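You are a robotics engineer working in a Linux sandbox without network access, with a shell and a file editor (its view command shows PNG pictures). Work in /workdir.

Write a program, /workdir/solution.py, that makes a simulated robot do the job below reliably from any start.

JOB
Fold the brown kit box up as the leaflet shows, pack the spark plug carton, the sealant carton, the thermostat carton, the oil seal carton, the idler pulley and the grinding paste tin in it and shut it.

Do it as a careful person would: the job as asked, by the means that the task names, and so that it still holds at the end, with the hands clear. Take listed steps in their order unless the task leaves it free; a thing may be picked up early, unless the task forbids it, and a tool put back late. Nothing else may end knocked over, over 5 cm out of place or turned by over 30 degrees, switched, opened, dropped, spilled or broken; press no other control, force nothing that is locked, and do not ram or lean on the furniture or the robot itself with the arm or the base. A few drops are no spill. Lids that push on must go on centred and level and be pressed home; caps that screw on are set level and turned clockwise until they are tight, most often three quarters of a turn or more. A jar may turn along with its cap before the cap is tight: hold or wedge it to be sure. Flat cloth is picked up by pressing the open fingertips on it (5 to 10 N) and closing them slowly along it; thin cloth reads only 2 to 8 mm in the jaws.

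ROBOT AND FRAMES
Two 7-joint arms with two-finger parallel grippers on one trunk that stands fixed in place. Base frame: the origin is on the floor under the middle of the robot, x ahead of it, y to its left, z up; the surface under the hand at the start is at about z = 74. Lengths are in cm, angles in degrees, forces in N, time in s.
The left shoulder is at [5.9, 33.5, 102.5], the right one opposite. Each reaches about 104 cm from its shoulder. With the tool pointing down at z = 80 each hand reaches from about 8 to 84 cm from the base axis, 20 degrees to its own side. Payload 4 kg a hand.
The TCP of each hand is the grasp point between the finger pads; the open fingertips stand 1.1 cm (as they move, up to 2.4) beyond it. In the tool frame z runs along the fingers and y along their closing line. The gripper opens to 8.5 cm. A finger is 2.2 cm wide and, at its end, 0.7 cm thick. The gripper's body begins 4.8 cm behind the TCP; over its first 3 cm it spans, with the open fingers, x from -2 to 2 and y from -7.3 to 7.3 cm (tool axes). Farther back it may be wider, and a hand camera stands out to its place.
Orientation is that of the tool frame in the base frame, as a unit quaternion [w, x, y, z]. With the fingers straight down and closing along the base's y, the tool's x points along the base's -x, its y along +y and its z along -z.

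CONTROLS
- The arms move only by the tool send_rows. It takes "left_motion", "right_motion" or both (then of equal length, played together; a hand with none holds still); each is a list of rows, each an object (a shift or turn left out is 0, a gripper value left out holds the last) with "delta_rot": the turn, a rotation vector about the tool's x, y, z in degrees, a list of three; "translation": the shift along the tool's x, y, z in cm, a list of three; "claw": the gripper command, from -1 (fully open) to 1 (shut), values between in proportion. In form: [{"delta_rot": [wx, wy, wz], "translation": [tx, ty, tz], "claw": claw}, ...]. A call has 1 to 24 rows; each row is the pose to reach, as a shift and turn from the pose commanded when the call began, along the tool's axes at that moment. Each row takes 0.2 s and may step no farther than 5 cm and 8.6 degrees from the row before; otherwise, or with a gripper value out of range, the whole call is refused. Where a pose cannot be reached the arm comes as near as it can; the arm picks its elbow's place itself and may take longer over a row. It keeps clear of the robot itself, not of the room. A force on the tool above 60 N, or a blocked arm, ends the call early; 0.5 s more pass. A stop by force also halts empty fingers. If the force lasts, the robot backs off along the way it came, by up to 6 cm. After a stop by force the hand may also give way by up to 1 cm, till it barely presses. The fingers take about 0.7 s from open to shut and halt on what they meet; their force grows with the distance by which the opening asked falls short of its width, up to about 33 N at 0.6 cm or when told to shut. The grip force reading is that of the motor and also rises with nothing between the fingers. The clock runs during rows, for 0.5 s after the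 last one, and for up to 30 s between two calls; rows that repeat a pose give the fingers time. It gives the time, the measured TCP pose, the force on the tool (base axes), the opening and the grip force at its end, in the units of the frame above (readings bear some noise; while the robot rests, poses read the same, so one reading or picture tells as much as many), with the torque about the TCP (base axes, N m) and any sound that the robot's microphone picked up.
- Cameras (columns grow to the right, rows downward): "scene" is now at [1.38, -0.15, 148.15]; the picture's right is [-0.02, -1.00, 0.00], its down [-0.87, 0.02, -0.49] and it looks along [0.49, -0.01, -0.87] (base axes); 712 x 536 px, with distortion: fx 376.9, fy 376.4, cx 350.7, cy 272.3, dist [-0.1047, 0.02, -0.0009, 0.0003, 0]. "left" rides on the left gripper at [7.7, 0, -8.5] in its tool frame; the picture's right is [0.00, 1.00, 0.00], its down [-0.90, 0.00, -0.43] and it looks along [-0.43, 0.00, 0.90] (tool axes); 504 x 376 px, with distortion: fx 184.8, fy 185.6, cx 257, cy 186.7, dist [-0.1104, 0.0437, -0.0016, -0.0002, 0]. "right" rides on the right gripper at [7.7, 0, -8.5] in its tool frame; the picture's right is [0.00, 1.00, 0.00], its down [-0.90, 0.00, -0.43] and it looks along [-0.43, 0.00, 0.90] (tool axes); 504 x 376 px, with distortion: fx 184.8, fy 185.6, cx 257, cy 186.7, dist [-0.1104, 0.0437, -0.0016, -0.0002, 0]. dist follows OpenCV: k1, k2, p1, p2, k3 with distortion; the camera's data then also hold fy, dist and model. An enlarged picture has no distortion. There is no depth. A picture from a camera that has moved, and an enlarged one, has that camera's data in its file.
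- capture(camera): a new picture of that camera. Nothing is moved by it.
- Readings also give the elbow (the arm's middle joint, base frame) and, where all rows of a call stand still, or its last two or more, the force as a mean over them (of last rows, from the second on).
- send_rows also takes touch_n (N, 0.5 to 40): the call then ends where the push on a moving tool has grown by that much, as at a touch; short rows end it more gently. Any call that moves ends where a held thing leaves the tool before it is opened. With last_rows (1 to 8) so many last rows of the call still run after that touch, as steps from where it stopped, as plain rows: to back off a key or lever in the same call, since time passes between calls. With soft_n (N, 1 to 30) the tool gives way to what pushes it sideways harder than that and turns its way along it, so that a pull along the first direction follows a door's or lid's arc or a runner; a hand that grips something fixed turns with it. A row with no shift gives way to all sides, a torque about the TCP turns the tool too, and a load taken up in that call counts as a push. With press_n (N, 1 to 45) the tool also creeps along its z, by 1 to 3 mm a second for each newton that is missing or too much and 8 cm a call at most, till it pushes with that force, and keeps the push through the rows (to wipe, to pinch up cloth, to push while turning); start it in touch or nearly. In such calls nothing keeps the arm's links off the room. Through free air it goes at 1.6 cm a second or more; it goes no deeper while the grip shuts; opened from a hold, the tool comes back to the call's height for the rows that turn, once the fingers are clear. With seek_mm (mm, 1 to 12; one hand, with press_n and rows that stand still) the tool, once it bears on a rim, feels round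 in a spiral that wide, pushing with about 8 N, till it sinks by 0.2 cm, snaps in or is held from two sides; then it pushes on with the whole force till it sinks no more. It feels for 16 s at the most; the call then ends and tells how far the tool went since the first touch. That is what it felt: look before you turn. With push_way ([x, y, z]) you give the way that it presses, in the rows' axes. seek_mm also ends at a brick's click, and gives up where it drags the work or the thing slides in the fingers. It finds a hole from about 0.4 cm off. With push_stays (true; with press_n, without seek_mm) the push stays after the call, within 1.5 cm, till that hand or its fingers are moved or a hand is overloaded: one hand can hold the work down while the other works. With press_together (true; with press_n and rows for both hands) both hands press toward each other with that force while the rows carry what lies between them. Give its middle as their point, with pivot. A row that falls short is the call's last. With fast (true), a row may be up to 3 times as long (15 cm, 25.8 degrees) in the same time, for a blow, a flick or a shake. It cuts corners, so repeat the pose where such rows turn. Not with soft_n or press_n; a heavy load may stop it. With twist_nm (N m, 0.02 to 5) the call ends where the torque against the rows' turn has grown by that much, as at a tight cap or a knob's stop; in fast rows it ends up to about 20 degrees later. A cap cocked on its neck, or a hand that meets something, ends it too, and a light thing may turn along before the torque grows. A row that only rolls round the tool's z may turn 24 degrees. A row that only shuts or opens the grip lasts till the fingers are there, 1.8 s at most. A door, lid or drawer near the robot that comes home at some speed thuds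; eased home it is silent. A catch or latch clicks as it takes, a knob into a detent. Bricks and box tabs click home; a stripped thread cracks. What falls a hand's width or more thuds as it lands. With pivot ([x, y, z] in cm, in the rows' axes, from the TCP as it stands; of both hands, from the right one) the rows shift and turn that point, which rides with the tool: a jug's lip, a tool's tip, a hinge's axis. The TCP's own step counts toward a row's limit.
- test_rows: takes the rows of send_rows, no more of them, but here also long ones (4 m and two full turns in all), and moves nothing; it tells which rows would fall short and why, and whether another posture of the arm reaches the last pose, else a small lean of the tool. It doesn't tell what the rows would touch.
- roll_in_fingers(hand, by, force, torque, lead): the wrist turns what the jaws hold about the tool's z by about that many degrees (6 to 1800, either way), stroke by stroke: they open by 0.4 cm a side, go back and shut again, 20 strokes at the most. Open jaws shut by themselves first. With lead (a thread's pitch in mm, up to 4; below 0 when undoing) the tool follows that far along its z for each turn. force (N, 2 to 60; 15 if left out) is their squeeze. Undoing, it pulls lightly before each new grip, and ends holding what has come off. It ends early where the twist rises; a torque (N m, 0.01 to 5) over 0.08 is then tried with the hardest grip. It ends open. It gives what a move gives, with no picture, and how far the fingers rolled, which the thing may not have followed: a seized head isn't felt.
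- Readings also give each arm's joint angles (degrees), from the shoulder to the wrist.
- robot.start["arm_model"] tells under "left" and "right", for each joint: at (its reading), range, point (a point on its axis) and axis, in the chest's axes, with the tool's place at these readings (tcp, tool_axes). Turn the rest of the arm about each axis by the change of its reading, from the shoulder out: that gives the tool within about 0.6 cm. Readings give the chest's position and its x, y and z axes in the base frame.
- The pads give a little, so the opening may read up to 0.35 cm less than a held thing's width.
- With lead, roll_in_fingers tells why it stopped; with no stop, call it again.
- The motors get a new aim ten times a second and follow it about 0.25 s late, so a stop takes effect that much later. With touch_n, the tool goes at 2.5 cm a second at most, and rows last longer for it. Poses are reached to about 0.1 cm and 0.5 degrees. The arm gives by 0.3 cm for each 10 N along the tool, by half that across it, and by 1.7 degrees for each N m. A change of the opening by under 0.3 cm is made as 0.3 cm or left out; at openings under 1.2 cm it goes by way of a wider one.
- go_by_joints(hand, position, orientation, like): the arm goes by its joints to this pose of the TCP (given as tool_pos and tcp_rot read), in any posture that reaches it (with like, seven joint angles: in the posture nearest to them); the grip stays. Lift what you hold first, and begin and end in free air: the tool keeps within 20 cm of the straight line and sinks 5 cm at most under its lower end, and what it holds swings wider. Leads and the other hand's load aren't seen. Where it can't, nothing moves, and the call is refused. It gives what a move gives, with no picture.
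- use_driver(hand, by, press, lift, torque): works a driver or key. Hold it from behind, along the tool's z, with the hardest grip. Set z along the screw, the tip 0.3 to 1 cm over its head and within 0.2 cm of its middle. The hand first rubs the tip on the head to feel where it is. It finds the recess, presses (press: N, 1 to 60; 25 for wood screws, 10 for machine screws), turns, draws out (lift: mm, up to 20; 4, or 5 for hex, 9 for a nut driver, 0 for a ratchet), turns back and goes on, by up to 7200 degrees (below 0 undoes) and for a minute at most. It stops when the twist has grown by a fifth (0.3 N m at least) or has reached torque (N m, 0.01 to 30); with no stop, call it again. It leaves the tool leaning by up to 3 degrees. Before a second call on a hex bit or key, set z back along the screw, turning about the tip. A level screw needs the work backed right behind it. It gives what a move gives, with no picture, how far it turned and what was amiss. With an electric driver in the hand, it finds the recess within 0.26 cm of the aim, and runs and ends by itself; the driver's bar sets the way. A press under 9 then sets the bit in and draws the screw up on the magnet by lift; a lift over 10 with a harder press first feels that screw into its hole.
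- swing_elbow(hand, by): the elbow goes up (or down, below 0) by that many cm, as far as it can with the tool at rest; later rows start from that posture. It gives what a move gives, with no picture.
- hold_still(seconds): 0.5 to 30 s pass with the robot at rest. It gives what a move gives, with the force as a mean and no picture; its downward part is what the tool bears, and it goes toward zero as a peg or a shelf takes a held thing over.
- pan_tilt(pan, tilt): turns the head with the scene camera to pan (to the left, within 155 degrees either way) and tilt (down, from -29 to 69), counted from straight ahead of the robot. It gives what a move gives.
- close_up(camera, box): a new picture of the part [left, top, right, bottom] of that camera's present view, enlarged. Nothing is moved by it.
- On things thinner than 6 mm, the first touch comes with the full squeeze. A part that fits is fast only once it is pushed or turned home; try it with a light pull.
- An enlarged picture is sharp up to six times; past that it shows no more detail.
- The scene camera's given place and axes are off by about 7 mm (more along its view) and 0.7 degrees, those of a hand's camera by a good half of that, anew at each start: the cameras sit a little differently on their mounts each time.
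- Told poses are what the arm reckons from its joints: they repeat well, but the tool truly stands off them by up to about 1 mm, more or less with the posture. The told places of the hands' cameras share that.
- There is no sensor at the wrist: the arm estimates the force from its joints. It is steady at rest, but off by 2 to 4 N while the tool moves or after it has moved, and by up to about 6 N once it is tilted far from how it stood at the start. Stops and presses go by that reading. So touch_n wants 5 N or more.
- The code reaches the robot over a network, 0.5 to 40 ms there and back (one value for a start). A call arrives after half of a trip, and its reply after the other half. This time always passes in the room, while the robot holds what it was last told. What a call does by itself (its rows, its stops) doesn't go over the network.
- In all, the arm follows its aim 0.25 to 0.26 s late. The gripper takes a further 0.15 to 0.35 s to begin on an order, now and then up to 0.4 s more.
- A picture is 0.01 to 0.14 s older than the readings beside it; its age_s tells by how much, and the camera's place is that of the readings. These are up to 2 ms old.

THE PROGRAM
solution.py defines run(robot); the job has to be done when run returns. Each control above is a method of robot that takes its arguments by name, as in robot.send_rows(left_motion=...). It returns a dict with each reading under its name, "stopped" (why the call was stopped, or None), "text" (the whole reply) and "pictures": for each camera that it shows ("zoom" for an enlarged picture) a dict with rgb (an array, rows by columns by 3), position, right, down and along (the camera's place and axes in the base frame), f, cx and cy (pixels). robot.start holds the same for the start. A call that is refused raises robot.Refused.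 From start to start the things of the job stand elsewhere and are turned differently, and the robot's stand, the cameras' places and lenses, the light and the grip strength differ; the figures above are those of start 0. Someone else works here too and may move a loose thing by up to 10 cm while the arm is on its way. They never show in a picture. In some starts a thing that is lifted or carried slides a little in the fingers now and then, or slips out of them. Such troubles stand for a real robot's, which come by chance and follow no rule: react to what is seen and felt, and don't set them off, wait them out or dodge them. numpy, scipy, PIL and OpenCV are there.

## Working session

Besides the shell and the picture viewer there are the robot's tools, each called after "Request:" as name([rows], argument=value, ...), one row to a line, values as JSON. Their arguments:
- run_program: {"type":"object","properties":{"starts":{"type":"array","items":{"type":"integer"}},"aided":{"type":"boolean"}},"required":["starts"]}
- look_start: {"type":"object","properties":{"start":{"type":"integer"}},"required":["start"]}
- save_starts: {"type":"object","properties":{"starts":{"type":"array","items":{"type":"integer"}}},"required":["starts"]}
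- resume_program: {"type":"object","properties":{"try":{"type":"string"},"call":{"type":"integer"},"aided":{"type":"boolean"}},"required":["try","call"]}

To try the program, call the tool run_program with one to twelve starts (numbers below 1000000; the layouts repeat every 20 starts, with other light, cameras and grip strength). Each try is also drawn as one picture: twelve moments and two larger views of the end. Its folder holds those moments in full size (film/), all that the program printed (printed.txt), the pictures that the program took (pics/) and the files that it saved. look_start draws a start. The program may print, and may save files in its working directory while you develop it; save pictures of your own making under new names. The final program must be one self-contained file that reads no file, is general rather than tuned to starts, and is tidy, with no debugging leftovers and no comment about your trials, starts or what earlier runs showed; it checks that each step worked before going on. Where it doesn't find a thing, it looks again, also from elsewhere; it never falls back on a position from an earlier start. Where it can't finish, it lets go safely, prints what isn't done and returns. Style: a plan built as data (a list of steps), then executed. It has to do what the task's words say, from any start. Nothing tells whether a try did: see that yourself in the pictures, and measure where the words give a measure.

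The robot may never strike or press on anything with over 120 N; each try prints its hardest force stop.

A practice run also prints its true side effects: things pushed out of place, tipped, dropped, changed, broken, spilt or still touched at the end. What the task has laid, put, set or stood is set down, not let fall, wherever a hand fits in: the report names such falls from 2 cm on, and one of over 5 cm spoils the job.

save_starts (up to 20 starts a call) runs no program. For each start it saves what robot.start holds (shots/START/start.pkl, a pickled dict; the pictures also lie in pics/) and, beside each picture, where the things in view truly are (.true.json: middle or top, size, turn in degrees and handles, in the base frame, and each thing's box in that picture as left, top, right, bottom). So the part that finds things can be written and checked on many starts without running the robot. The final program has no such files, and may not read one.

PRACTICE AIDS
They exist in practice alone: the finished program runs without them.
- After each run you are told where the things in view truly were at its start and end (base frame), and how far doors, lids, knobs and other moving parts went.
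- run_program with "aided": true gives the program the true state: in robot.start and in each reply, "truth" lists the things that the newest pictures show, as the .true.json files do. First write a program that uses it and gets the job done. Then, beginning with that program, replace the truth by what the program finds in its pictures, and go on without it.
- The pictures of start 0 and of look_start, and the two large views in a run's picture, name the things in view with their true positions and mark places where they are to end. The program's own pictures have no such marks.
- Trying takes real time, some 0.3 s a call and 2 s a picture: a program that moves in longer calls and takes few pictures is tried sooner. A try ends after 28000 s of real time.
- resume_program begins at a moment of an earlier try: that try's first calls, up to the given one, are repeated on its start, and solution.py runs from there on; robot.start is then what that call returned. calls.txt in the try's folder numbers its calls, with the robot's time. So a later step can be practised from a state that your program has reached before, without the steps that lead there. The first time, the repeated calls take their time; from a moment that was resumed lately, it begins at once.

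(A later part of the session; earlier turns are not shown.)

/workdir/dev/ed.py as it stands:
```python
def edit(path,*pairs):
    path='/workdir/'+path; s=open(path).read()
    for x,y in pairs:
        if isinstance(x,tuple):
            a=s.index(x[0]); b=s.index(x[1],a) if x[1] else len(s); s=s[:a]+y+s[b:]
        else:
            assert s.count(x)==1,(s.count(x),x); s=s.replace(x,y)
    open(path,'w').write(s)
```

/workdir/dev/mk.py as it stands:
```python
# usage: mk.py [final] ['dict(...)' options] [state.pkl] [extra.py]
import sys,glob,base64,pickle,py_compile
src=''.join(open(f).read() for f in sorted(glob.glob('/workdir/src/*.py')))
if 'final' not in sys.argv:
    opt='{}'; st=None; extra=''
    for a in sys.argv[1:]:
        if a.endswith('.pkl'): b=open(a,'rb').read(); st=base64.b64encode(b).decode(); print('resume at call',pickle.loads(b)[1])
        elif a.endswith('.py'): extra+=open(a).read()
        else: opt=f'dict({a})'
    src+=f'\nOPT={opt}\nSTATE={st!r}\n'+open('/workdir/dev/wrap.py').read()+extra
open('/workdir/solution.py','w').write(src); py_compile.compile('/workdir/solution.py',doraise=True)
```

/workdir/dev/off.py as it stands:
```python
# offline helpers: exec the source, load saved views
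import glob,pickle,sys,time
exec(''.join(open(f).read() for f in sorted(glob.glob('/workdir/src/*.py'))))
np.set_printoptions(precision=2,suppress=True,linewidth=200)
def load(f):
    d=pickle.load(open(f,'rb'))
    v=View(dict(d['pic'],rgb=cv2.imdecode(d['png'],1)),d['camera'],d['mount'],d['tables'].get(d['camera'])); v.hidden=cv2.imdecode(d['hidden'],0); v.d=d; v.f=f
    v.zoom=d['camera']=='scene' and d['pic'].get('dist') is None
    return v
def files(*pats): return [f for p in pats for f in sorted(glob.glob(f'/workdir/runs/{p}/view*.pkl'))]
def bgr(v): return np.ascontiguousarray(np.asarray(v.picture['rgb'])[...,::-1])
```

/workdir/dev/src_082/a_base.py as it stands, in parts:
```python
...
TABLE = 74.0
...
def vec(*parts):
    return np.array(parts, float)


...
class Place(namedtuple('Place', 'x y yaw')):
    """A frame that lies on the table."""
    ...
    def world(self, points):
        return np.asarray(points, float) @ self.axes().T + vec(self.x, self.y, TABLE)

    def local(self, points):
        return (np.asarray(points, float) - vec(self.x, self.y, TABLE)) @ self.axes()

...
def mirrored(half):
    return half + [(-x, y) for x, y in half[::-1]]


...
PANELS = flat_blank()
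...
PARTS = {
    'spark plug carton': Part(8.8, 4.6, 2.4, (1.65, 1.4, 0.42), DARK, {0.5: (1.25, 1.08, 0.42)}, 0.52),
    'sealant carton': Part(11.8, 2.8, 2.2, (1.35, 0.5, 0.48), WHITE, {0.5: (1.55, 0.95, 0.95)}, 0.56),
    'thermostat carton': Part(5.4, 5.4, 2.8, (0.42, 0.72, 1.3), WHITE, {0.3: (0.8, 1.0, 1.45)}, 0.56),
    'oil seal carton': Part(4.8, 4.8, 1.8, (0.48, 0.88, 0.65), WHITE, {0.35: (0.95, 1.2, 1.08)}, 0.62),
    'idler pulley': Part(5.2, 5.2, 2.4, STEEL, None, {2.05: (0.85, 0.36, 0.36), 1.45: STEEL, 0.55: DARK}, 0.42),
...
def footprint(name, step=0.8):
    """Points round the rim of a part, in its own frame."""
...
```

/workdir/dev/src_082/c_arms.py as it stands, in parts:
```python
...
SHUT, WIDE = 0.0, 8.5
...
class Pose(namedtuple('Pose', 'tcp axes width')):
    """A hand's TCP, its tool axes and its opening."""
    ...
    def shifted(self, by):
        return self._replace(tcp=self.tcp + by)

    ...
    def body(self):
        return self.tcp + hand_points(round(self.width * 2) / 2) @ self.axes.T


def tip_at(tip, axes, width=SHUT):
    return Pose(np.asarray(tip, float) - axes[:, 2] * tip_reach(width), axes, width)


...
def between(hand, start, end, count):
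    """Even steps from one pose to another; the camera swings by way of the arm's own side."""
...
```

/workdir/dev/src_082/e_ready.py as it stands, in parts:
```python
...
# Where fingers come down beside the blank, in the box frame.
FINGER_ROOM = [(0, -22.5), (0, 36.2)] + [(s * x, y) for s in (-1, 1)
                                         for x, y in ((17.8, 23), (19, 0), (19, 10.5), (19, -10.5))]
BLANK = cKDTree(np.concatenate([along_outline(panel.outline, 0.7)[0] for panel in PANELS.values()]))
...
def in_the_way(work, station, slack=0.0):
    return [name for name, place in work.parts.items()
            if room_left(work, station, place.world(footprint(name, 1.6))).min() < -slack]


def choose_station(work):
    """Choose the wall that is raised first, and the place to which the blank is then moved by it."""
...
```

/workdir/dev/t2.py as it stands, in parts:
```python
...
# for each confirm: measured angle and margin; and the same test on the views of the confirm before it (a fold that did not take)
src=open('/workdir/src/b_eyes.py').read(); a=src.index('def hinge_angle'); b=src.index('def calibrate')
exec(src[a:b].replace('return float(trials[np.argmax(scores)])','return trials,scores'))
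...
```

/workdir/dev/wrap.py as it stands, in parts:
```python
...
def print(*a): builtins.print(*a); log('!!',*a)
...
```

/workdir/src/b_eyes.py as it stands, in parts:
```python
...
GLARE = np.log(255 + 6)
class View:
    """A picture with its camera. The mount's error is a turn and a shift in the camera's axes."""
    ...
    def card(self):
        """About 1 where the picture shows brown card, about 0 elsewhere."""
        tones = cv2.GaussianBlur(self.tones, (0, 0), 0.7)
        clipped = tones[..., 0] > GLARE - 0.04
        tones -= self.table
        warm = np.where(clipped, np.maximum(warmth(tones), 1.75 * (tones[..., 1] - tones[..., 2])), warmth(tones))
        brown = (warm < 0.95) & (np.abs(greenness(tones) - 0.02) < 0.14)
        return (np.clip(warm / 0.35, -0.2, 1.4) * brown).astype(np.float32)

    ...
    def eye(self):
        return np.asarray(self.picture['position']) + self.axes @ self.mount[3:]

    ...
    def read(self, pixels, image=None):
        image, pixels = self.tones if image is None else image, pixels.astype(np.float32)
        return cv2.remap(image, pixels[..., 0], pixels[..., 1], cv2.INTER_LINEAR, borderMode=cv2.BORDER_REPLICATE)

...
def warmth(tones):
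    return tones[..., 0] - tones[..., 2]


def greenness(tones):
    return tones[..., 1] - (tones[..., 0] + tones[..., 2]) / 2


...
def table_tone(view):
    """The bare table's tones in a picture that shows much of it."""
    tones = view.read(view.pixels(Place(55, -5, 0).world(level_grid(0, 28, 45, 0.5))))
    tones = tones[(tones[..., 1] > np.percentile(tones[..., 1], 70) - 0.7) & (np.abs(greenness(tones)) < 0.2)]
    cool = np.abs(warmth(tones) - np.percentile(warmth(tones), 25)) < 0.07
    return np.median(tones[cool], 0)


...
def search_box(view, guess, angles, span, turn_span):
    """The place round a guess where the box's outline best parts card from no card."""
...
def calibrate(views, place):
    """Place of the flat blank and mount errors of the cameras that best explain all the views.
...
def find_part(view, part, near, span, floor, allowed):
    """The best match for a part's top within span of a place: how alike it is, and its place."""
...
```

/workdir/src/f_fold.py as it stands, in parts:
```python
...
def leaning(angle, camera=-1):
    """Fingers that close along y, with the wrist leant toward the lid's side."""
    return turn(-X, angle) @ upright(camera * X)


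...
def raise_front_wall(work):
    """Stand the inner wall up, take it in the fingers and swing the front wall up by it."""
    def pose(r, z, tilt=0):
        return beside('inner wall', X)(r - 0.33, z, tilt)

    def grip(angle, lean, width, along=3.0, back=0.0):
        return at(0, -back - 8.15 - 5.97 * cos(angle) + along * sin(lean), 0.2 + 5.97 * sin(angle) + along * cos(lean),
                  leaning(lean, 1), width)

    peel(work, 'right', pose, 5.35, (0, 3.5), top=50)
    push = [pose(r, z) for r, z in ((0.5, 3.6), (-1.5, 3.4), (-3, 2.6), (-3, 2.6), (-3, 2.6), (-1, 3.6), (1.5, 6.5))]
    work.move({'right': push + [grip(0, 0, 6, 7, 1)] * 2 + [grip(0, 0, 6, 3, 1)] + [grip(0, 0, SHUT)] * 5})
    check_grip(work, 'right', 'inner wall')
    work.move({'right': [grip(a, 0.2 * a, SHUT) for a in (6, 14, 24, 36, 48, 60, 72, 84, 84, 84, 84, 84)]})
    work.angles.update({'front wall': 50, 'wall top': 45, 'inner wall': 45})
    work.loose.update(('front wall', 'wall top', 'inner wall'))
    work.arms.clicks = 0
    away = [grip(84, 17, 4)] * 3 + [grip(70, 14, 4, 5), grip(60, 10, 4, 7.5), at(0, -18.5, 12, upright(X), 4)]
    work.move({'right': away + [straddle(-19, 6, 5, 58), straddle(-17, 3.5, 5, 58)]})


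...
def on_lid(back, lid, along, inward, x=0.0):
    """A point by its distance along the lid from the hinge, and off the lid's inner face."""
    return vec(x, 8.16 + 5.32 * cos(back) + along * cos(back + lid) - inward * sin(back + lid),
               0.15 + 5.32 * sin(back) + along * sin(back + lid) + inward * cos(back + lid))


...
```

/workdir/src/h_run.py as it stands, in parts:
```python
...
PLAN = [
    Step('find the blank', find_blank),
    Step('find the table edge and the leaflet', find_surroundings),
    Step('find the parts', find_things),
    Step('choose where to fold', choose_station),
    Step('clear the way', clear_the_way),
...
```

View /tmp/a.png

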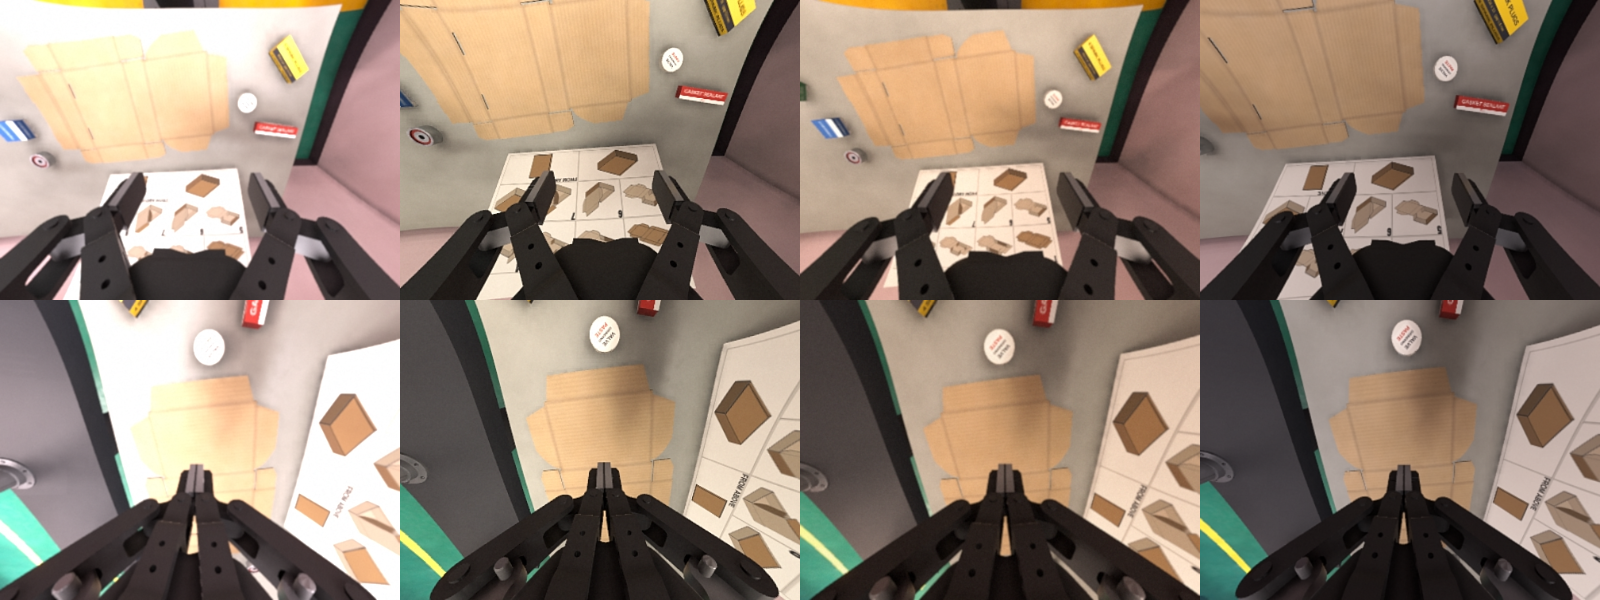

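```bash
cd /workdir; cat > /tmp/t.py <<'E'
exec(open('/workdir/dev/off.py').read())
def test(run,gains):
    views=[load(f'/workdir/runs/{run}/view{k:03}.pkl') for k in range(1,7)]
    tables={}; out=[]
    for v in views:
        g=gains.get(v.camera,1)
        pic=dict(v.picture,rgb=np.clip(np.asarray(v.picture['rgb'])*float(g),0,255).astype(np.uint8))
        w=View(pic,v.camera,np.zeros(6),tables.get(v.camera)); w.hidden=v.hidden; tables[v.camera]=w.table; out.append(w)
    g=search_box(out[0],Place(54,-10,0),{},26,54)
    b,m,a=calibrate(out,g)
    print(run,gains,'err',(vec(*b)-views[1].d['tbox']).round(2),'agree',round(a,2),{k:(np.exp(t)-6).round().astype(int).tolist() for k,t in tables.items() if k in gains})
test('092_start302',{'left':1}); test('092_start302',{'left':1.15})
for r in ('092_start303','092_start306','092_start309','092_start312'):
    test(r,{}); test(r,{'right':1.5}); test(r,{'scene':1.5}); test(r,{'left':1.7})
E
echo OLD; python3 /tmp/t.py 2>&1 | tail -20
python3 - <<'E'
import sys; sys.path.insert(0,'dev')
from ed import edit
edit('src/b_eyes.py',
("""        clipped = tones[..., 0] > GLARE - 0.04
        tones -= self.table
        warm = np.where(clipped, np.maximum(warmth(tones), 1.75 * (tones[..., 1] - tones[..., 2])), warmth(tones))
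        brown = (warm < 0.95) & (np.abs(greenness(tones) - 0.02) < 0.14)
""","""        clipped = np.sum(tones[..., :2] > GLARE - 0.04, -1)
        tones -= self.table
        lack_of_blue = 1.8 * clipped * (tones[..., 1] - tones[..., 2])
        warm = np.where(clipped, np.maximum(warmth(tones), lack_of_blue), warmth(tones))
        brown = (warmth(tones) < 0.95) & (np.abs(greenness(tones) - 0.02) < 0.14)
"""),
("""    tones = tones[(tones[..., 1] > np.percentile(tones[..., 1], 70) - 0.7) & (np.abs(greenness(tones)) < 0.2)]
""","""    lit = (tones[..., 1] > np.percentile(tones[..., 1], 70) - 0.7) & (tones.max(-1) < GLARE - 0.02)
    tones = tones[lit & (np.abs(greenness(tones)) < 0.2)]
"""))
E
echo NEW; python3 /tmp/t.py 2>&1 | tail -20
```

```text
OLD
092_start302 {'left': 1} err [ 0.04 -0.1  -0.  ] agree 0.27 {'left': [255, 255, 255]}
092_start302 {'left': 1.15} err [ 0.03 -0.11  0.12] agree 0.38 {'left': [255, 255, 255]}
092_start303 {} err [-0.08  0.07  0.11] agree 0.84 {}
092_start303 {'right': 1.5} err [-0.08  0.06  0.09] agree 0.76 {'right': [217, 208, 187]}
092_start303 {'scene': 1.5} err [-0.08  0.07  0.11] agree 0.7 {'scene': [234, 214, 193]}
092_start303 {'left': 1.7} err [-0.08  0.06  0.11] agree 0.64 {'left': [219, 201, 186]}
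092_start306 {} err [0.15 0.1  0.01] agree 0.79 {}
092_start306 {'right': 1.5} err [ 0.12  0.09 -0.1 ] agree 0.14 {'right': [255, 255, 254]}
092_start306 {'scene': 1.5} err [0.15 0.1  0.01] agree 0.42 {'scene': [255, 255, 232]}
092_start306 {'left': 1.7} err [ 0.16  0.06 -0.1 ] agree 0.01 {'left': [255, 255, 255]}
092_start309 {} err [0.08 0.02 0.05] agree 0.94 {}
092_start309 {'right': 1.5} err [0.09 0.   0.09] agree 0.34 {'right': [255, 255, 255]}
092_start309 {'scene': 1.5} err [0.08 0.02 0.05] agree 0.92 {'scene': [236, 220, 214]}
092_start309 {'left': 1.7} err [0.08 0.06 0.04] agree 0.33 {'left': [255, 255, 255]}
092_start312 {} err [-0.08  0.01  0.07] agree 0.89 {}
092_start312 {'right': 1.5} err [-0.08  0.01  0.07] agree 0.89 {'right': [201, 176, 154]}
092_start312 {'scene': 1.5} err [-0.08  0.01  0.07] agree 0.75 {'scene': [255, 248, 227]}
092_start312 {'left': 1.7} err [-0.04 -0.05  0.03] agree 0.15 {'left': [255, 255, 255]}
NEW
092_start302 {'left': 1} err [ 0.04 -0.09 -0.03] agree 0.92 {'left': [211, 191, 183]}
092_start302 {'left': 1.15} err [ 0.03 -0.12  0.09] agree 0.55 {'left': [229, 206, 197]}
092_start303 {} err [-0.08  0.07  0.11] agree 0.84 {}
092_start303 {'right': 1.5} err [-0.09  0.07  0.07] agree 0.83 {'right': [213, 205, 184]}
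092_start303 {'scene': 1.5} err [-0.08  0.07  0.11] agree 0.78 {'scene': [221, 202, 182]}
092_start303 {'left': 1.7} err [-0.07  0.06  0.04] agree 0.66 {'left': [210, 193, 175]}
092_start306 {} err [0.15 0.1  0.01] agree 0.79 {}
092_start306 {'right': 1.5} err [0.2  0.1  0.15] agree 0.58 {'right': [210, 191, 169]}
092_start306 {'scene': 1.5} err [0.15 0.1  0.01] agree 0.45 {'scene': [224, 201, 179]}
092_start306 {'left': 1.7} err [0.14 0.08 0.06] agree 0.04 {'left': [203, 180, 171]}
092_start309 {} err [0.08 0.02 0.05] agree 0.94 {}
092_start309 {'right': 1.5} err [0.08 0.01 0.06] agree 0.53 {'right': [206, 189, 180]}
092_start309 {'scene': 1.5} err [0.08 0.02 0.04] agree 0.81 {'scene': [211, 196, 190]}
092_start309 {'left': 1.7} err [0.07 0.06 0.12] agree 0.45 {'left': [219, 204, 192]}
092_start312 {} err [-0.08  0.01  0.07] agree 0.89 {}
092_start312 {'right': 1.5} err [-0.07  0.01  0.08] agree 0.89 {'right': [201, 175, 153]}
092_start312 {'scene': 1.5} err [-0.08  0.01  0.07] agree 0.89 {'scene': [226, 202, 181]}
092_start312 {'left': 1.7} err [-0.09 -0.01  0.19] agree 0.23 {'left': [222, 192, 169]}
```

```bash
cd /workdir; cat > /tmp/t.py <<'E'
exec(open('/workdir/dev/off.py').read())
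v=load('/workdir/runs/092_start302/view003.pkl'); T=table_tone(v)
for k,name in ((54,'spark plug carton'),(60,'sealant carton'),(84,'grinding paste tin')):
    v=load(f'/workdir/runs/092_start302/view{k:03}.pkl'); t=v.d['truth'][name]['centre']
    for tab in (v.table,T):
        v.table=tab; s,p=find_part(v,PARTS[name],Place(*v.d['parts'][name]),3,0,lambda p:True); print(name,round(s,2),np.round([p.x-t[0],p.y-t[1]],2))
# swept room of the hands, low over the table, in the box frame
class A:
    clicks=5
    def __init__(s): s.aims={}
    def force(s,h): return vec(0,0,20)
    def measured(s,h): return Pose(0*Z,np.eye(3),0.3)
    def settle(s,*a): pass
class W:
    def __init__(s): s.arms=A(); s.box=Place(0,0,0); s.edge=Place(-100,0,0); s.angles={}; s.loose=set(); s.pts=[]; s.first_side=1; s.last={}
    def add(s,h,p):
        if h in s.last:
            for q in between(h,s.last[h],p,4): s.pts.append(q.body())
        s.last[h]=p
    def move(s,paths,**k):
        for h,path in paths.items():
            for p in path: s.add(h,p)
    def travel(s,g):
        for h,p in g.items(): s.last[h]=p.shifted(-Z*TABLE)
    def look(s): pass
    def confirm(s,*a): return 0
from matplotlib.path import Path
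E
sed -i '$d' /tmp/t.py; cat >> /tmp/t.py <<'E'
img=np.full((900,700,3),255,np.uint8); S=11
px=lambda p:(int(350+p[0]*S),int(540-p[1]*S))
allp=[]
for i,(f,a) in enumerate([(raise_side_wall,(True,)),(raise_side_wall,(False,)),(fold_ear,('right',1)),(fold_ear,('right',-1)),(fold_ear,('left',1)),(fold_ear,('left',-1)),(close_front,()),(fold_back_wall,()),(fold_wing,(-1,)),(fold_wing,(1,)),(fold_flap,()),(shut_lid,())]):
    w=W(); f(w,*a); P=np.concatenate(w.pts); P=P[P[:,2]<2.8]
    print(f.__name__,a,P[:,:2].min(0),P[:,:2].max(0))
    col=(0,0,255) if f is fold_back_wall else (255,0,0) if f is shut_lid else (0,160,0)
    for p in P[::2]: cv2.circle(img,px(p),1,col,-1)
for p in PANELS.values(): cv2.polylines(img,[np.array([px(q) for q in p.outline])],True,(0,0,0),1)
for p in FINGER_ROOM: cv2.circle(img,px(p),int(2.6*S),(0,0,0),2)
cv2.imwrite('/tmp/a.png',img)
E
python3 /tmp/t.py
```

```text
spark plug carton 0.73 [-0.03  0.13]
spark plug carton 0.73 [-0.03  0.13]
sealant carton 0.75 [-0.09 -0.01]
sealant carton 0.79 [-0.09 -0.01]
grinding paste tin 0.69 [-0.09  0.06]
grinding paste tin 0.75 [-0.12  0.06]
raise_side_wall (True,) [-7.25 -1.1 ] [19.45  3.6 ]
raise_side_wall (False,) [-19.45  -1.1 ] [7.25 3.6 ]
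fold_ear ('right', 1) [ -1.25 -14.74] [19.76  6.6 ]
fold_ear ('right', -1) [-19.76 -14.74] [1.25 6.6 ]
fold_ear ('left', 1) [-1.25 -6.6 ] [19.76 14.74]
fold_ear ('left', -1) [-19.76  -6.6 ] [ 1.25 14.74]Traceback (most recent call last):
  File "/tmp/t.py", line 31, in <module>
    w=W(); f(w,*a); P=np.concatenate(w.pts); P=P[P[:,2]<2.8]
           ~^^^^^^
  File "<string>", line 1245, in close_front
Trouble: the tabs have not clicked in
```

View /tmp/a.png

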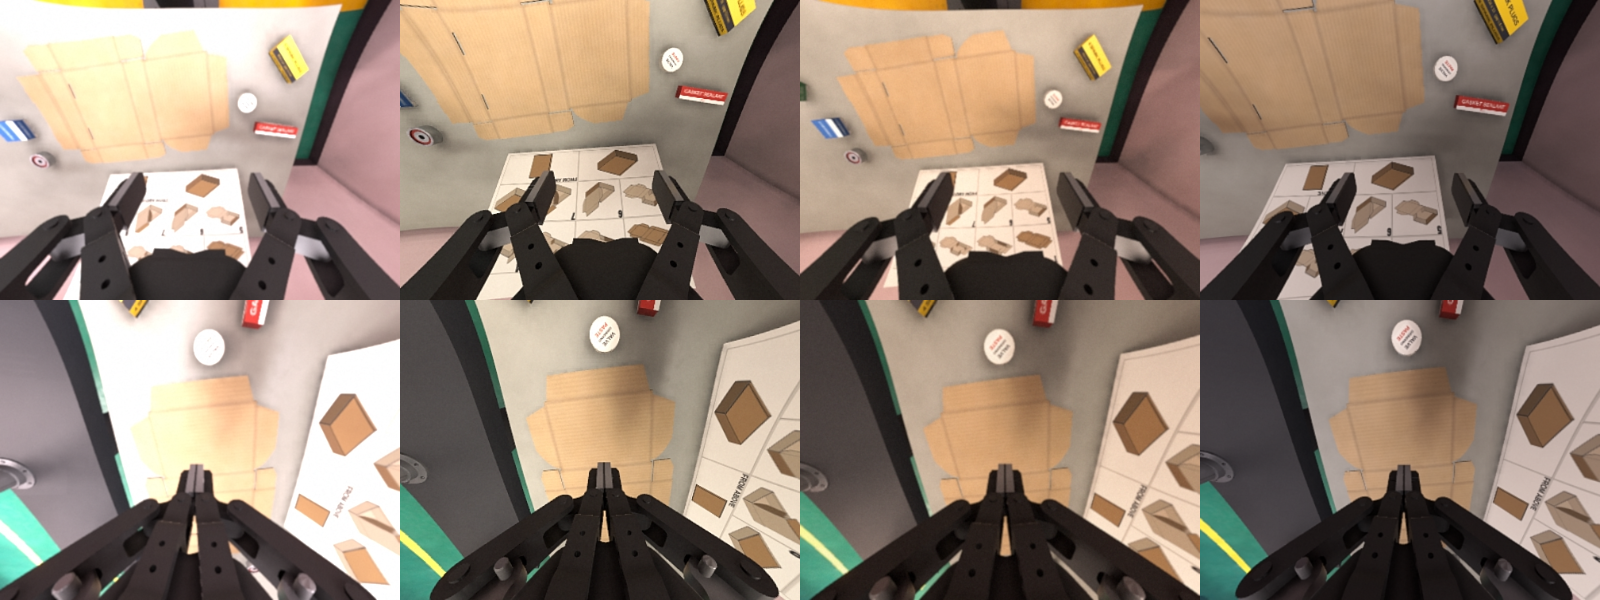

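```bash
cd /workdir; sed -i 's/w=W(); f(w,\*a); P=/w=W()\n    with suppress(Trouble): f(w,*a)\n    P=/' /tmp/t.py; cp /tmp/t.py dev/sweep.py; python3 /tmp/t.py | tail -6
```

```text
close_front () [ -7.65 -22.6 ] [5.6 6.1]
fold_back_wall () [-1.35 -0.72] [ 3.25 38.28]
fold_wing (-1,) [-18.15  18.9 ] [ 5.25 24.1 ]
fold_wing (1,) [-5.25 18.9 ] [18.15 24.1 ]
fold_flap () [-1.25 13.9 ] [ 1.25 36.5 ]
shut_lid () [-1.95 26.16] [ 1.95 41.43]
```

View /tmp/a.png

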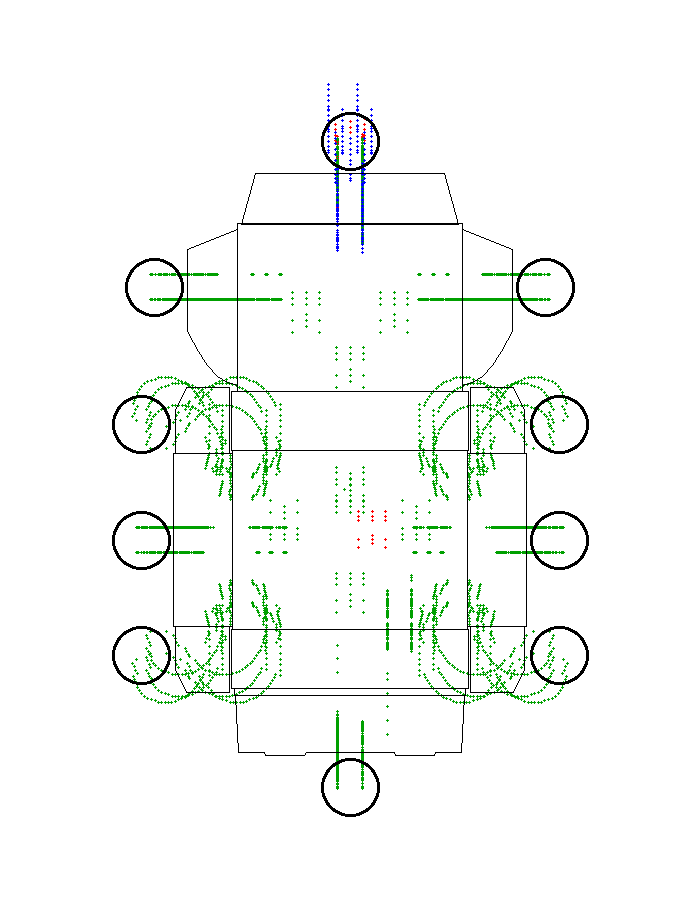

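```bash
cd /workdir; cat > /tmp/t.py <<'E'
exec(open('/workdir/dev/off.py').read())
for r in ('092_start311','091_start191'):
    v=load(f'/workdir/runs/{r}/view035.pkl'); B=Place(*v.d['tbox']); P=Place(*v.d['parts']['spark plug carton'])
    print(v.d['step'],B.local(P.world(footprint('spark plug carton')))[-4:,:2])
def grip(angle, width=SHUT, lean=42, back=0.0):
    axes = leaning(min(lean, 90 - angle))
    return tip_at(on_lid(angle, 0, 15.25 + min(0.3, angle / 40), 0) - 2 * axes[:, 2] + back * Y, axes, width)
for g in (grip(0,3.2,30,3.5),grip(0,3.2,back=2),grip(0,3.2),grip(0)):
    b=g.body(); print([ (z,round(b[b[:,2]<z,1].max(),1)) for z in (1,2.4,2.8,3.3,4,5) if (b[:,2]<z).any()])
class W: pass
seen=set()
for d in sorted(glob.glob('/workdir/runs/09[12]_*')):
    n=int(d.split('start')[1])%20
    if n in seen: continue
    seen.add(n); _,_,s=pickle.load(open(d+'/state04.pkl','rb'))
    w=W()
    for k,v in s['d'].items(): setattr(w,k,Place(*v[1]) if isinstance(v,tuple) and v[:1]==('Place',) else v)
    w.parts={k:Place(*p) for k,p in s['parts'].items()}
    out=[]
    for extra in ([],[(0,39)]):
        FINGER_ROOM[:]=FINGER_ROOM[:10]+extra
        choose_station(w); out.append((vec(*w.station).tolist(),[x[:3] for x in in_the_way(w,w.station)]))
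    print(n,*out)
E
python3 /tmp/t.py
```

```text
fold the back wall up [[ 1.95 40.48]
 [-2.85 47.86]
 [-6.7  45.36]
 [-1.91 37.98]]
fold the back wall up [[-0.33 39.18]
 [-5.53 46.27]
 [-9.24 43.55]
 [-4.03 36.46]]
[(1, np.float64(35.6)), (2.4, np.float64(36.2)), (2.8, np.float64(36.9)), (3.3, np.float64(36.9)), (4, np.float64(39.1)), (5, np.float64(39.1))]
[(1, np.float64(34.9)), (2.4, np.float64(35.8)), (2.8, np.float64(38.3)), (3.3, np.float64(40.6)), (4, np.float64(42.6)), (5, np.float64(42.6))]
[(1, np.float64(32.9)), (2.4, np.float64(33.8)), (2.8, np.float64(36.3)), (3.3, np.float64(38.6)), (4, np.float64(40.6)), (5, np.float64(40.6))]
[(1, np.float64(31.0)), (2.4, np.float64(31.8)), (2.8, np.float64(32.7)), (3.3, np.float64(35.5)), (4, np.float64(40.3)), (5, np.float64(40.3))]
9 ([53.0, -11.0, 0.0], ['spa']) ([54.0, -12.0, 0.0], ['spa'])
10 ([43.0, -8.0, 0.0], ['spa']) ([43.0, -8.0, 0.0], ['spa'])
11 ([51.5, -14.0, 0.0], []) ([50.5, -13.0, -6.0], [])
12 ([44.0, -10.0, -3.0], ['idl']) ([44.0, -10.0, -3.0], ['idl'])
13 ([52.5, -9.0, 0.0], ['spa']) ([52.5, -9.0, 0.0], ['spa'])
14 ([51.0, -6.0, 3.0], ['spa']) ([51.0, -6.0, 3.0], ['spa'])
16 ([55.0, -14.0, -3.0], []) ([55.0, -15.0, 0.0], [])
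17 ([55.0, -5.0, 0.0], ['spa']) ([55.0, -5.0, 0.0], ['spa'])
18 ([55.0, -15.0, 0.0], ['spa']) ([55.0, -11.0, 0.0], ['spa', 'gri'])
19 ([51.0, -15.0, 3.0], ['sea']) ([51.0, -10.0, 3.0], ['sea', 'gri'])
0 ([42.0, -7.0, -3.0], []) ([42.0, -7.0, -3.0], [])
1 ([45.0, -10.0, 0.0], ['spa', 'sea']) ([49.0, -9.0, 0.0], ['spa', 'sea'])
2 ([41.5, -16.0, 3.0], []) ([43.0, -11.0, 3.0], ['gri'])
3 ([51.0, -10.0, 3.0], ['spa']) ([51.0, -11.0, 3.0], ['spa'])
4 ([51.5, -10.0, 0.0], ['the', 'gri']) ([51.5, -10.0, 0.0], ['the', 'gri'])
5 ([51.5, -17.0, 3.0], []) ([54.5, -17.0, -6.0], [])
6 ([55.0, -16.0, 0.0], []) ([55.0, -16.0, 0.0], [])
7 ([52.0, -2.0, 6.0], []) ([51.0, -8.0, 3.0], ['the'])
8 ([55.0, -8.0, -3.0], []) ([55.0, -8.0, -3.0], [])
```

```bash
cd /workdir; cat > /tmp/t.py <<'E'
exec(open('/workdir/dev/off.py').read())
rows=[]
for d in sorted(glob.glob('/workdir/runs/09[12]_*')):
    r=[]
    for k in (9,10,11,12,13,14,15,16,17,18,19):
        _,_,s=pickle.load(open(d+f'/state{k:02}.pkl','rb'))
        B,S=(Place(*s['d'][x][1]) for x in ('box','station'))
        r.append([*S.local(B.world(0*Z))[:2],B.yaw-S.yaw,*(S.local(B.world((0,37,0)))[:2]-(0,37))])
    rows.append(r)
rows=np.array(rows)
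for i,k in enumerate((9,10,11,12,13,14,15,16,17,18,19)): print(k,PLAN[k].name[:24].ljust(24),rows[:,i].mean(0),rows[:,i].std(0),np.abs(rows[:,i]).max(0))
E
python3 /tmp/t.py; for r in 306 309; do sed -n '/^#14/,/^#15/p' runs/092_start$r/log.txt | grep -v " part " | cut -c1-200; done
```

```text
9 raise the second side wa [ 0.02  0.02  0.23 -0.13  0.02] [0.09 0.07 0.3  0.2  0.07] [0.25 0.17 0.62 0.57 0.17]
10 fold the far front ear i [-0.03 -0.17 -0.21  0.1  -0.17] [0.45 0.1  0.42 0.39 0.1 ] [0.83 0.33 1.08 0.8  0.33]
11 fold the near front ear  [ 0.   -0.23 -0.31  0.21 -0.23] [0.45 0.1  0.47 0.4  0.1 ] [0.86 0.39 1.59 0.85 0.39]
12 fold the far back ear in [ 0.07 -0.29 -0.28  0.25 -0.29] [0.47 0.1  0.51 0.41 0.1 ] [0.97 0.51 1.6  0.91 0.51]
13 fold the near back ear i [ 0.08 -0.26 -0.18  0.19 -0.26] [0.47 0.1  0.54 0.42 0.1 ] [0.96 0.48 1.58 0.92 0.48]
14 roll the front wall over [ 0.11 -0.25 -0.2   0.24 -0.25] [0.47 0.1  0.55 0.43 0.1 ] [0.99 0.48 1.58 0.95 0.48]
15 fold the back wall up    [ 0.15 -0.02  1.04 -0.52 -0.03] [0.5  0.19 0.74 0.65 0.19] [1.02 0.54 2.34 2.05 0.52]
16 fold the near wing       [ 0.45  0.21  1.21 -0.33  0.2 ] [0.52 0.21 0.71 0.65 0.21] [1.42 0.77 2.87 2.05 0.74]
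17 fold the far wing        [0.97 0.33 1.05 0.29 0.32] [0.55 0.23 0.74 0.69 0.23] [2.09 0.85 2.62 1.43 0.83]
18 fold the flap            [ 1.03  0.52  1.65 -0.03  0.5 ] [0.58 0.23 0.73 0.69 0.23] [2.2  1.05 3.06 1.69 1.  ]
19 pack the spark plug cart [1.18 0.31 1.61 0.14 0.29] [0.6  0.3  0.7  0.71 0.3 ] [2.39 0.79 2.86 1.52 0.76]
#14 roll the front wall over the ears call 87 t=205
    look 32 agree 0.99 moved [-0.01 -0.01  0.03] err [0.08 0.04 0.27]
!! roll the front wall over the ears: the inner wall is not in the fingers
    look 34 agree 0.88 moved [ 0.14  0.15 -0.45] err [0.13 0.09 0.21]
    look 35 agree 0.88 moved [-0.01  0.    0.04] err [0.12 0.09 0.33]
    112 275s FW=90 wt=14 iw=130 nbe=87 fw=86 ffe=90 fbe=87 |r tip[ 4.6 -7.3  3.7] F[2. 1. 3.] w2.16 stopped in row 9 (right hand): the held thing left the tool; the commanded pose is now the
    114 278s FW=90 wt=31 iw=127 nw=87 nbe=87 fw=87 ffe=90 |l tip[-4.4  4.   8. ] F[-0. -2.  0.] w0.00 stopped in row 4 (right hand): the held thing left the tool; the commanded pose is now the
    122 293s FW=90 wt=81 iw=98 nw=89 nfe=90 nbe=87 fw=89 ffe=90 |r tip[ 4.5 -7.8  1.5] F[ 3. -3.  1.] w1.56 heard: click, click 
    look 36 agree 0.99 moved [-0.12  0.45  1.99] err [ 0.1   0.04 -0.  ]
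    hinge 36 front wall true 89.5 seen 89.0 | FW=90 wt=81 iw=98 nfe=90 ffe=90
#15 fold the back wall up call 127 t=299
#14 roll the front wall over the ears call 98 t=221
    look 34 agree 1.00 moved [-0.01 -0.    0.02] err [0.05 0.01 0.22]
!! roll the front wall over the ears: the inner wall is not in the fingers
    look 36 agree 0.89 moved [ 0.15  0.1  -0.2 ] err [0.1  0.01 0.  ]
    look 37 agree 0.88 moved [-0.   -0.   -0.02] err [ 0.1   0.01 -0.  ]
    123 290s FW=90 wt=10 iw=130 nbe=89 fw=86 ffe=90 fbe=88 |r tip[ 4.6 -7.3  3.7] F[-1. -2. -0.] w2.24 stopped in row 8 (right hand): the held thing left the tool; the commanded pose is now the
    128 301s FW=90 wt=82 iw=97 nw=89 nfe=90 nbe=89 fw=89 ffe=90 |r tip[ 4.5 -7.8  1.5] F[ 2. -9.  2.] w1.33 heard: click, click 
    look 38 agree 1.00 moved [0.06 0.31 1.14] err [ 0.06 -0.08  0.02]
    hinge 38 front wall true 89.5 seen 89.0 | FW=90 wt=84 iw=95 nfe=90 ffe=90
#15 fold the back wall up call 133 t=308
```

```bash
cd /workdir; grep -l "inner wall is not" runs/0[6-9]*/log.txt | tr '\n' ' '; ls -d runs/0[6-9]* | wc -l; python3 - <<'E'
import pickle
for r,k in (('092_start306',34),('092_start309',36)):
    d=pickle.load(open(f'/workdir/runs/{r}/view{k:03}.pkl','rb')); print(d['tangles'],d['tbox'],d['edge'])
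E
sed -n 88,96p runs/092_start306/calls.txt | cut -c1-160; python3 dev/mk.py "save=1,verbose=['roll'],last=14" runs/092_start306/state14.pkl
```

```text
runs/062_start127/log.txt runs/067_start151/log.txt runs/075_start156/log.txt runs/092_start306/log.txt runs/092_start309/log.txt 111
{'front wall': 0.0, 'wall top': 1.5, 'inner wall': 50.2, 'back wall': 0.0, 'lid': -0.0, 'flap': 0.0, 'near wall': 86.5, 'near wing': 0.2, 'near front ear': 88.3, 'near back ear': 87.2, 'far wall': 86.5, 'far wing': 0.0, 'far front ear': 87.9, 'far back ear': 87.4} (56.0, -16.0, -0.3819591317889793) (np.float64(42.1539314261703), np.float64(-26.90340621855856), np.float64(0.0))
{'front wall': 0.0, 'wall top': 0.3, 'inner wall': 50.1, 'back wall': 0.1, 'lid': -0.1, 'flap': 0.0, 'near wall': 88.1, 'near wing': 0.0, 'near front ear': 87.6, 'near back ear': 89.3, 'far wall': 86.3, 'far wing': 0.3, 'far front ear': 88.3, 'far back ear': 87.5} (53.6, -11.1, -1.0971752254500682) (np.float64(32.17832075318949), np.float64(-22.076403508155735), np.float64(0.0))
88 209.3 s send_rows
89 209.3 s close_up
90 212.8 s send_rows
91 213.8 s send_rows
92 217.9 s send_rows
93 220.4 s send_rows
94 223.9 s send_rows
95 225.4 s hold_still
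96 227.2 s send_rows
resume at call 87
```

Request:
resume_program(try="runs/092_start306", call=87, aided=true)

```text
start 306: the program ran to its end; ended at 297 s after 38 calls; force stops 0; side effects: none; picture: runs/093_start306/film.png
truly, at the start (base frame, cm): brown kit box middle [56.6, -18.4, 74.1], turned 8.0 degrees; spark plug carton middle [78.9, 15.0, 75.2], turned 132.0 degrees; brown kit box inside top [56.6, -18.2, 74.3], turned 8.0 degrees; sealant carton middle [68.6, 20.7, 75.1], turned 109.0 degrees; thermostat carton middle [55.4, -50.5, 75.4], turned -131.0 degrees; oil seal carton middle [53.6, -59.8, 74.9], turned 144.0 degrees; idler pulley middle [82.5, -51.2, 75.2], turned -98.0 degrees; grinding paste tin middle [49.2, 21.5, 75.2], turned 164.0 degrees; brown kit box left front ear middle [44.8, -30.8, 74.1], turned to -0.0 degrees (shut 90.0, open 0.0); brown kit box inner wall middle [58.8, -35.0, 74.1], turned to -0.0 degrees (shut 90.0, open 0.0); brown kit box wall top middle [58.4, -32.1, 74.1], turned to -0.0 degrees (shut 90.0, open 0.0); brown kit box lid middle [53.8, 2.6, 74.1], turned to 0.0 degrees (shut 90.0, open 0.0); brown kit box lid flap middle [52.5, 12.3, 74.1], turned to 0.0 degrees (shut 90.0, open 0.0); brown kit box front wall middle [58.0, -29.1, 74.1], turned to -0.0 degrees (shut 90.0, open 0.0); brown kit box right lid wing middle [65.9, 4.5, 74.1], turned to 0.0 degrees (shut 90.0, open 0.0); brown kit box left lid wing middle [41.6, 1.3, 74.1], turned to 0.0 degrees (shut 90.0, open 0.0)
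truly, at the end (base frame, cm): brown kit box middle [56.0, -15.8, 74.1], turned 1.0 degrees; spark plug carton middle [78.9, 15.0, 75.2], turned 132.0 degrees; brown kit box inside top [56.0, -15.6, 74.3], turned 1.0 degrees; sealant carton middle [68.6, 20.7, 75.1], turned 109.0 degrees; thermostat carton middle [55.4, -50.5, 75.4], turned -131.0 degrees; oil seal carton middle [53.6, -59.8, 74.9], turned 144.0 degrees; idler pulley middle [82.5, -51.2, 75.2], turned -98.0 degrees; grinding paste tin middle [49.2, 21.5, 75.2], turned 164.0 degrees; brown kit box lid flap middle [55.2, 15.2, 74.2], turned to 0.0 degrees (shut 90.0, open 0.0); brown kit box wall top middle [56.2, -23.7, 79.5], turned to 81.1 degrees (shut 90.0, open 0.0); brown kit box front wall middle [56.2, -24.0, 76.8], turned to 89.5 degrees (shut 90.0, open 0.0); brown kit box lid middle [55.5, 5.3, 74.1], turned to -0.0 degrees (shut 90.0, open 0.0); brown kit box inner wall middle [56.2, -23.3, 77.0], turned to 98.1 degrees (shut 90.0, open 0.0); brown kit box left front ear middle [48.4, -23.8, 76.9], turned to 89.6 degrees (shut 90.0, open 0.0); brown kit box right front ear middle [64.0, -23.5, 76.9], turned to 89.6 degrees (shut 90.0, open 0.0); brown kit box right lid wing middle [67.7, 5.9, 74.2], turned to 0.0 degrees (shut 90.0, open 0.0)
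truly, parts that move: brown kit box left front ear turns from 90 (shut) to 0 (open) degrees: -0 at the start, -78.4 to 159.6 on the way, 89.6 at the end; brown kit box inner wall turns from 90 (shut) to 0 (open) degrees: -0 at the start, -0 to 128.5 on the way, 98.1 at the end; brown kit box wall top turns from 90 (shut) to 0 (open) degrees: -0 at the start, -0 to 81.1 on the way, 81.1 at the end; brown kit box lid turns from 90 (shut) to 0 (open) degrees: 0 at the start, -0.1 to 0 on the way, -0 at the end; brown kit box lid flap turns from 90 (shut) to 0 (open) degrees: 0 at the start, 0 to 0 on the way, 0 at the end; brown kit box front wall turns from 90 (shut) to 0 (open) degrees: -0 at the start, -0.1 to 90.5 on the way, 89.5 at the end; brown kit box right lid wing turns from 90 (shut) to 0 (open) degrees: 0 at the start, 0 to 0 on the way, 0 at the end; brown kit box left lid wing turns from 90 (shut) to 0 (open) degrees: 0 at the start, 0 to 0.2 on the way, 0.2 at the end
roll the front wall over the ears: the inner wall is not in the fingers
```

```bash
cd /workdir; grep -v " part " runs/093_start306/log.txt | sed -E 's/ (nw|nfe|nbe|fw|ffe|fbe)=[0-9]+//g' | cut -c1-170 | head -32
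```

```text
#14 roll the front wall over the ears call 87 t=206
    88 209s |l tip[0.  3.5 8.9] F[-1.  1.  1.] w0.00 |r tip[  0.  -20.7   8.9] F[ 2. -1.  0.] w0.00 
    look 1 agree 0.99 moved [-0.01 -0.    0.03] err [0.09 0.04 0.27]
    90 213s |l tip[-0.1  3.4  1.5] F[-1. -0.  2.] w0.00 |r tip[ -0.1 -20.7   1.5] F[ 2. -1.  1.] w0.00 
    91 214s |l tip[0.1 3.4 0.7] F[-6.  4. 27.] w0.00 
    92 218s wt=15 iw=46 |r tip[ -0.  -17.    4.6] F[  1. -10.   8.] w0.00 
    93 220s FW=6 wt=16 iw=58 |r tip[ -0.  -16.3   3.4] F[ 3. -3.  2.] w0.00 
    94 224s iw=50 |r tip[ -0.1 -14.1   3.3] F[ 2.  0. -0.] w0.00 
!! roll the front wall over the ears: the inner wall is not in the fingers
    96 227s iw=50 |l tip[ 0.1  3.4 10.4] F[-1. -2. -0.] w0.00 
    97 229s iw=50 |r tip[ -0.1 -14.1  12. ] F[ 3.  1. -0.] w0.00 
    98 232s iw=50 |l tip[-0.1 33.8 12.5] F[-1. -1.  1.] w0.00 |r tip[  0.1 -23.   14. ] F[ 2.  1. -1.] w0.00 
    99 235s iw=50 |l tip[-25.8  62.2  18. ] F[-1. -2.  1.] w0.00 |r tip[-26.2 -29.7  18.1] F[ 3. -0.  0.] w0.00 
    look 3 agree 0.88 moved [ 0.18  0.17 -0.44] err [0.06 0.11 0.21]
    102 250s iw=50 |l tip[-0.1  3.3  9.2] F[-1. -1.  1.] w0.00 |r tip[  0.1 -20.8   8.9] F[1. 2. 1.] w0.00 
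    look 4 agree 0.87 moved [-0.02  0.    0.03] err [0.04 0.11 0.31]
    104 253s iw=50 |l tip[0.  3.5 1.4] F[ 1. -2.  2.] w0.00 |r tip[ -0.  -20.8   1.5] F[2. 1. 1.] w0.00 
    105 254s iw=50 |l tip[0.1 3.4 0.7] F[-5.  5. 25.] w0.00 
    106 258s FW=3 wt=5 iw=77 |r tip[ -0.1 -16.3   4.2] F[ 3. -1.  0.] w0.00 
    107 261s FW=4 wt=5 iw=77 |r tip[ -0.1 -16.    3.3] F[1. 0. 0.] w0.00 
    108 264s wt=6 iw=84 |r tip[ -0.  -14.3   3.2] F[ 3. -4.  2.] w0.28 
    109 267s FW=83 iw=24 |r tip[ 0.  -8.1  8.9] F[ 2. -3. -1.] w0.28 
    110 271s FW=40 wt=4 iw=58 |r tip[  4.4 -15.7   5.7] F[1. 2. 1.] w4.99 
    111 274s FW=90 wt=4 iw=66 |r tip[ 4.5 -7.5  6. ] F[ 2. -2.  3.] w3.20 
    112 276s FW=90 wt=22 iw=128 |r tip[ 4.7 -7.3  2.7] F[ 1. -3. 19.] w2.28 
    113 277s FW=90 wt=30 iw=126 |l tip[-6.5  4.1  8. ] F[-0. -1.  2.] w0.00 
    114 280s FW=90 wt=34 iw=125 |l tip[-6.5 -8.3  6.1] F[-7.  7. 34.] w0.00 
    115 282s FW=90 wt=57 iw=122 |r tip[ 4.7 -8.1  1.8] F[ 4. -5.  6.] w0.92 
    116 283s FW=90 wt=60 iw=110 |r tip[ 4.7 -7.8  1.8] F[ 5. -5.  4.] w1.68 
    117 285s FW=90 wt=67 iw=113 |r tip[ 4.6 -8.   1.7] F[ 5. -3.  3.] w0.92 
    118 287s FW=89 wt=74 iw=97 |r tip[ 4.6 -7.8  1.7] F[ 4. -2.  2.] w1.68 
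    119 289s FW=90 wt=71 iw=110 |r tip[ 4.6 -8.   1.7] F[ 4. -2.  3.] w0.97 
```

```bash
cd /workdir; python3 - <<'E'
import sys; sys.path.insert(0,'dev')
from ed import edit
edit('src/f_fold.py',
("""push + [grip(0, 0, 6, 7, 1)] * 2 + [grip(0, 0, 6, 3, 1)] + [grip(0, 0, SHUT)] * 5})""",
 """push + [grip(0, 0, 7.5, 7, 1.7)] * 3 + [grip(0, 0, 7.5, 2.6, 1.7)] + [grip(0, 0, SHUT)] * 6})"""))
edit('src/e_ready.py',
("""FINGER_ROOM = [(0, -22.5), (0, 36.2)] + [(s * x, y) for s in (-1, 1)
                                         for x, y in ((17.8, 23), (19, 0), (19, 10.5), (19, -10.5))]""",
"""FINGER_ROOM = mirrored([(0, -22.5), (19, -10.5), (19, 0), (19, 10.5), (17.8, 23), (1.2, 36.8)])"""))
E
python3 dev/mk.py "save=1,verbose=['roll'],last=14" runs/092_start306/state14.pkl
```

```text
resume at call 87
```

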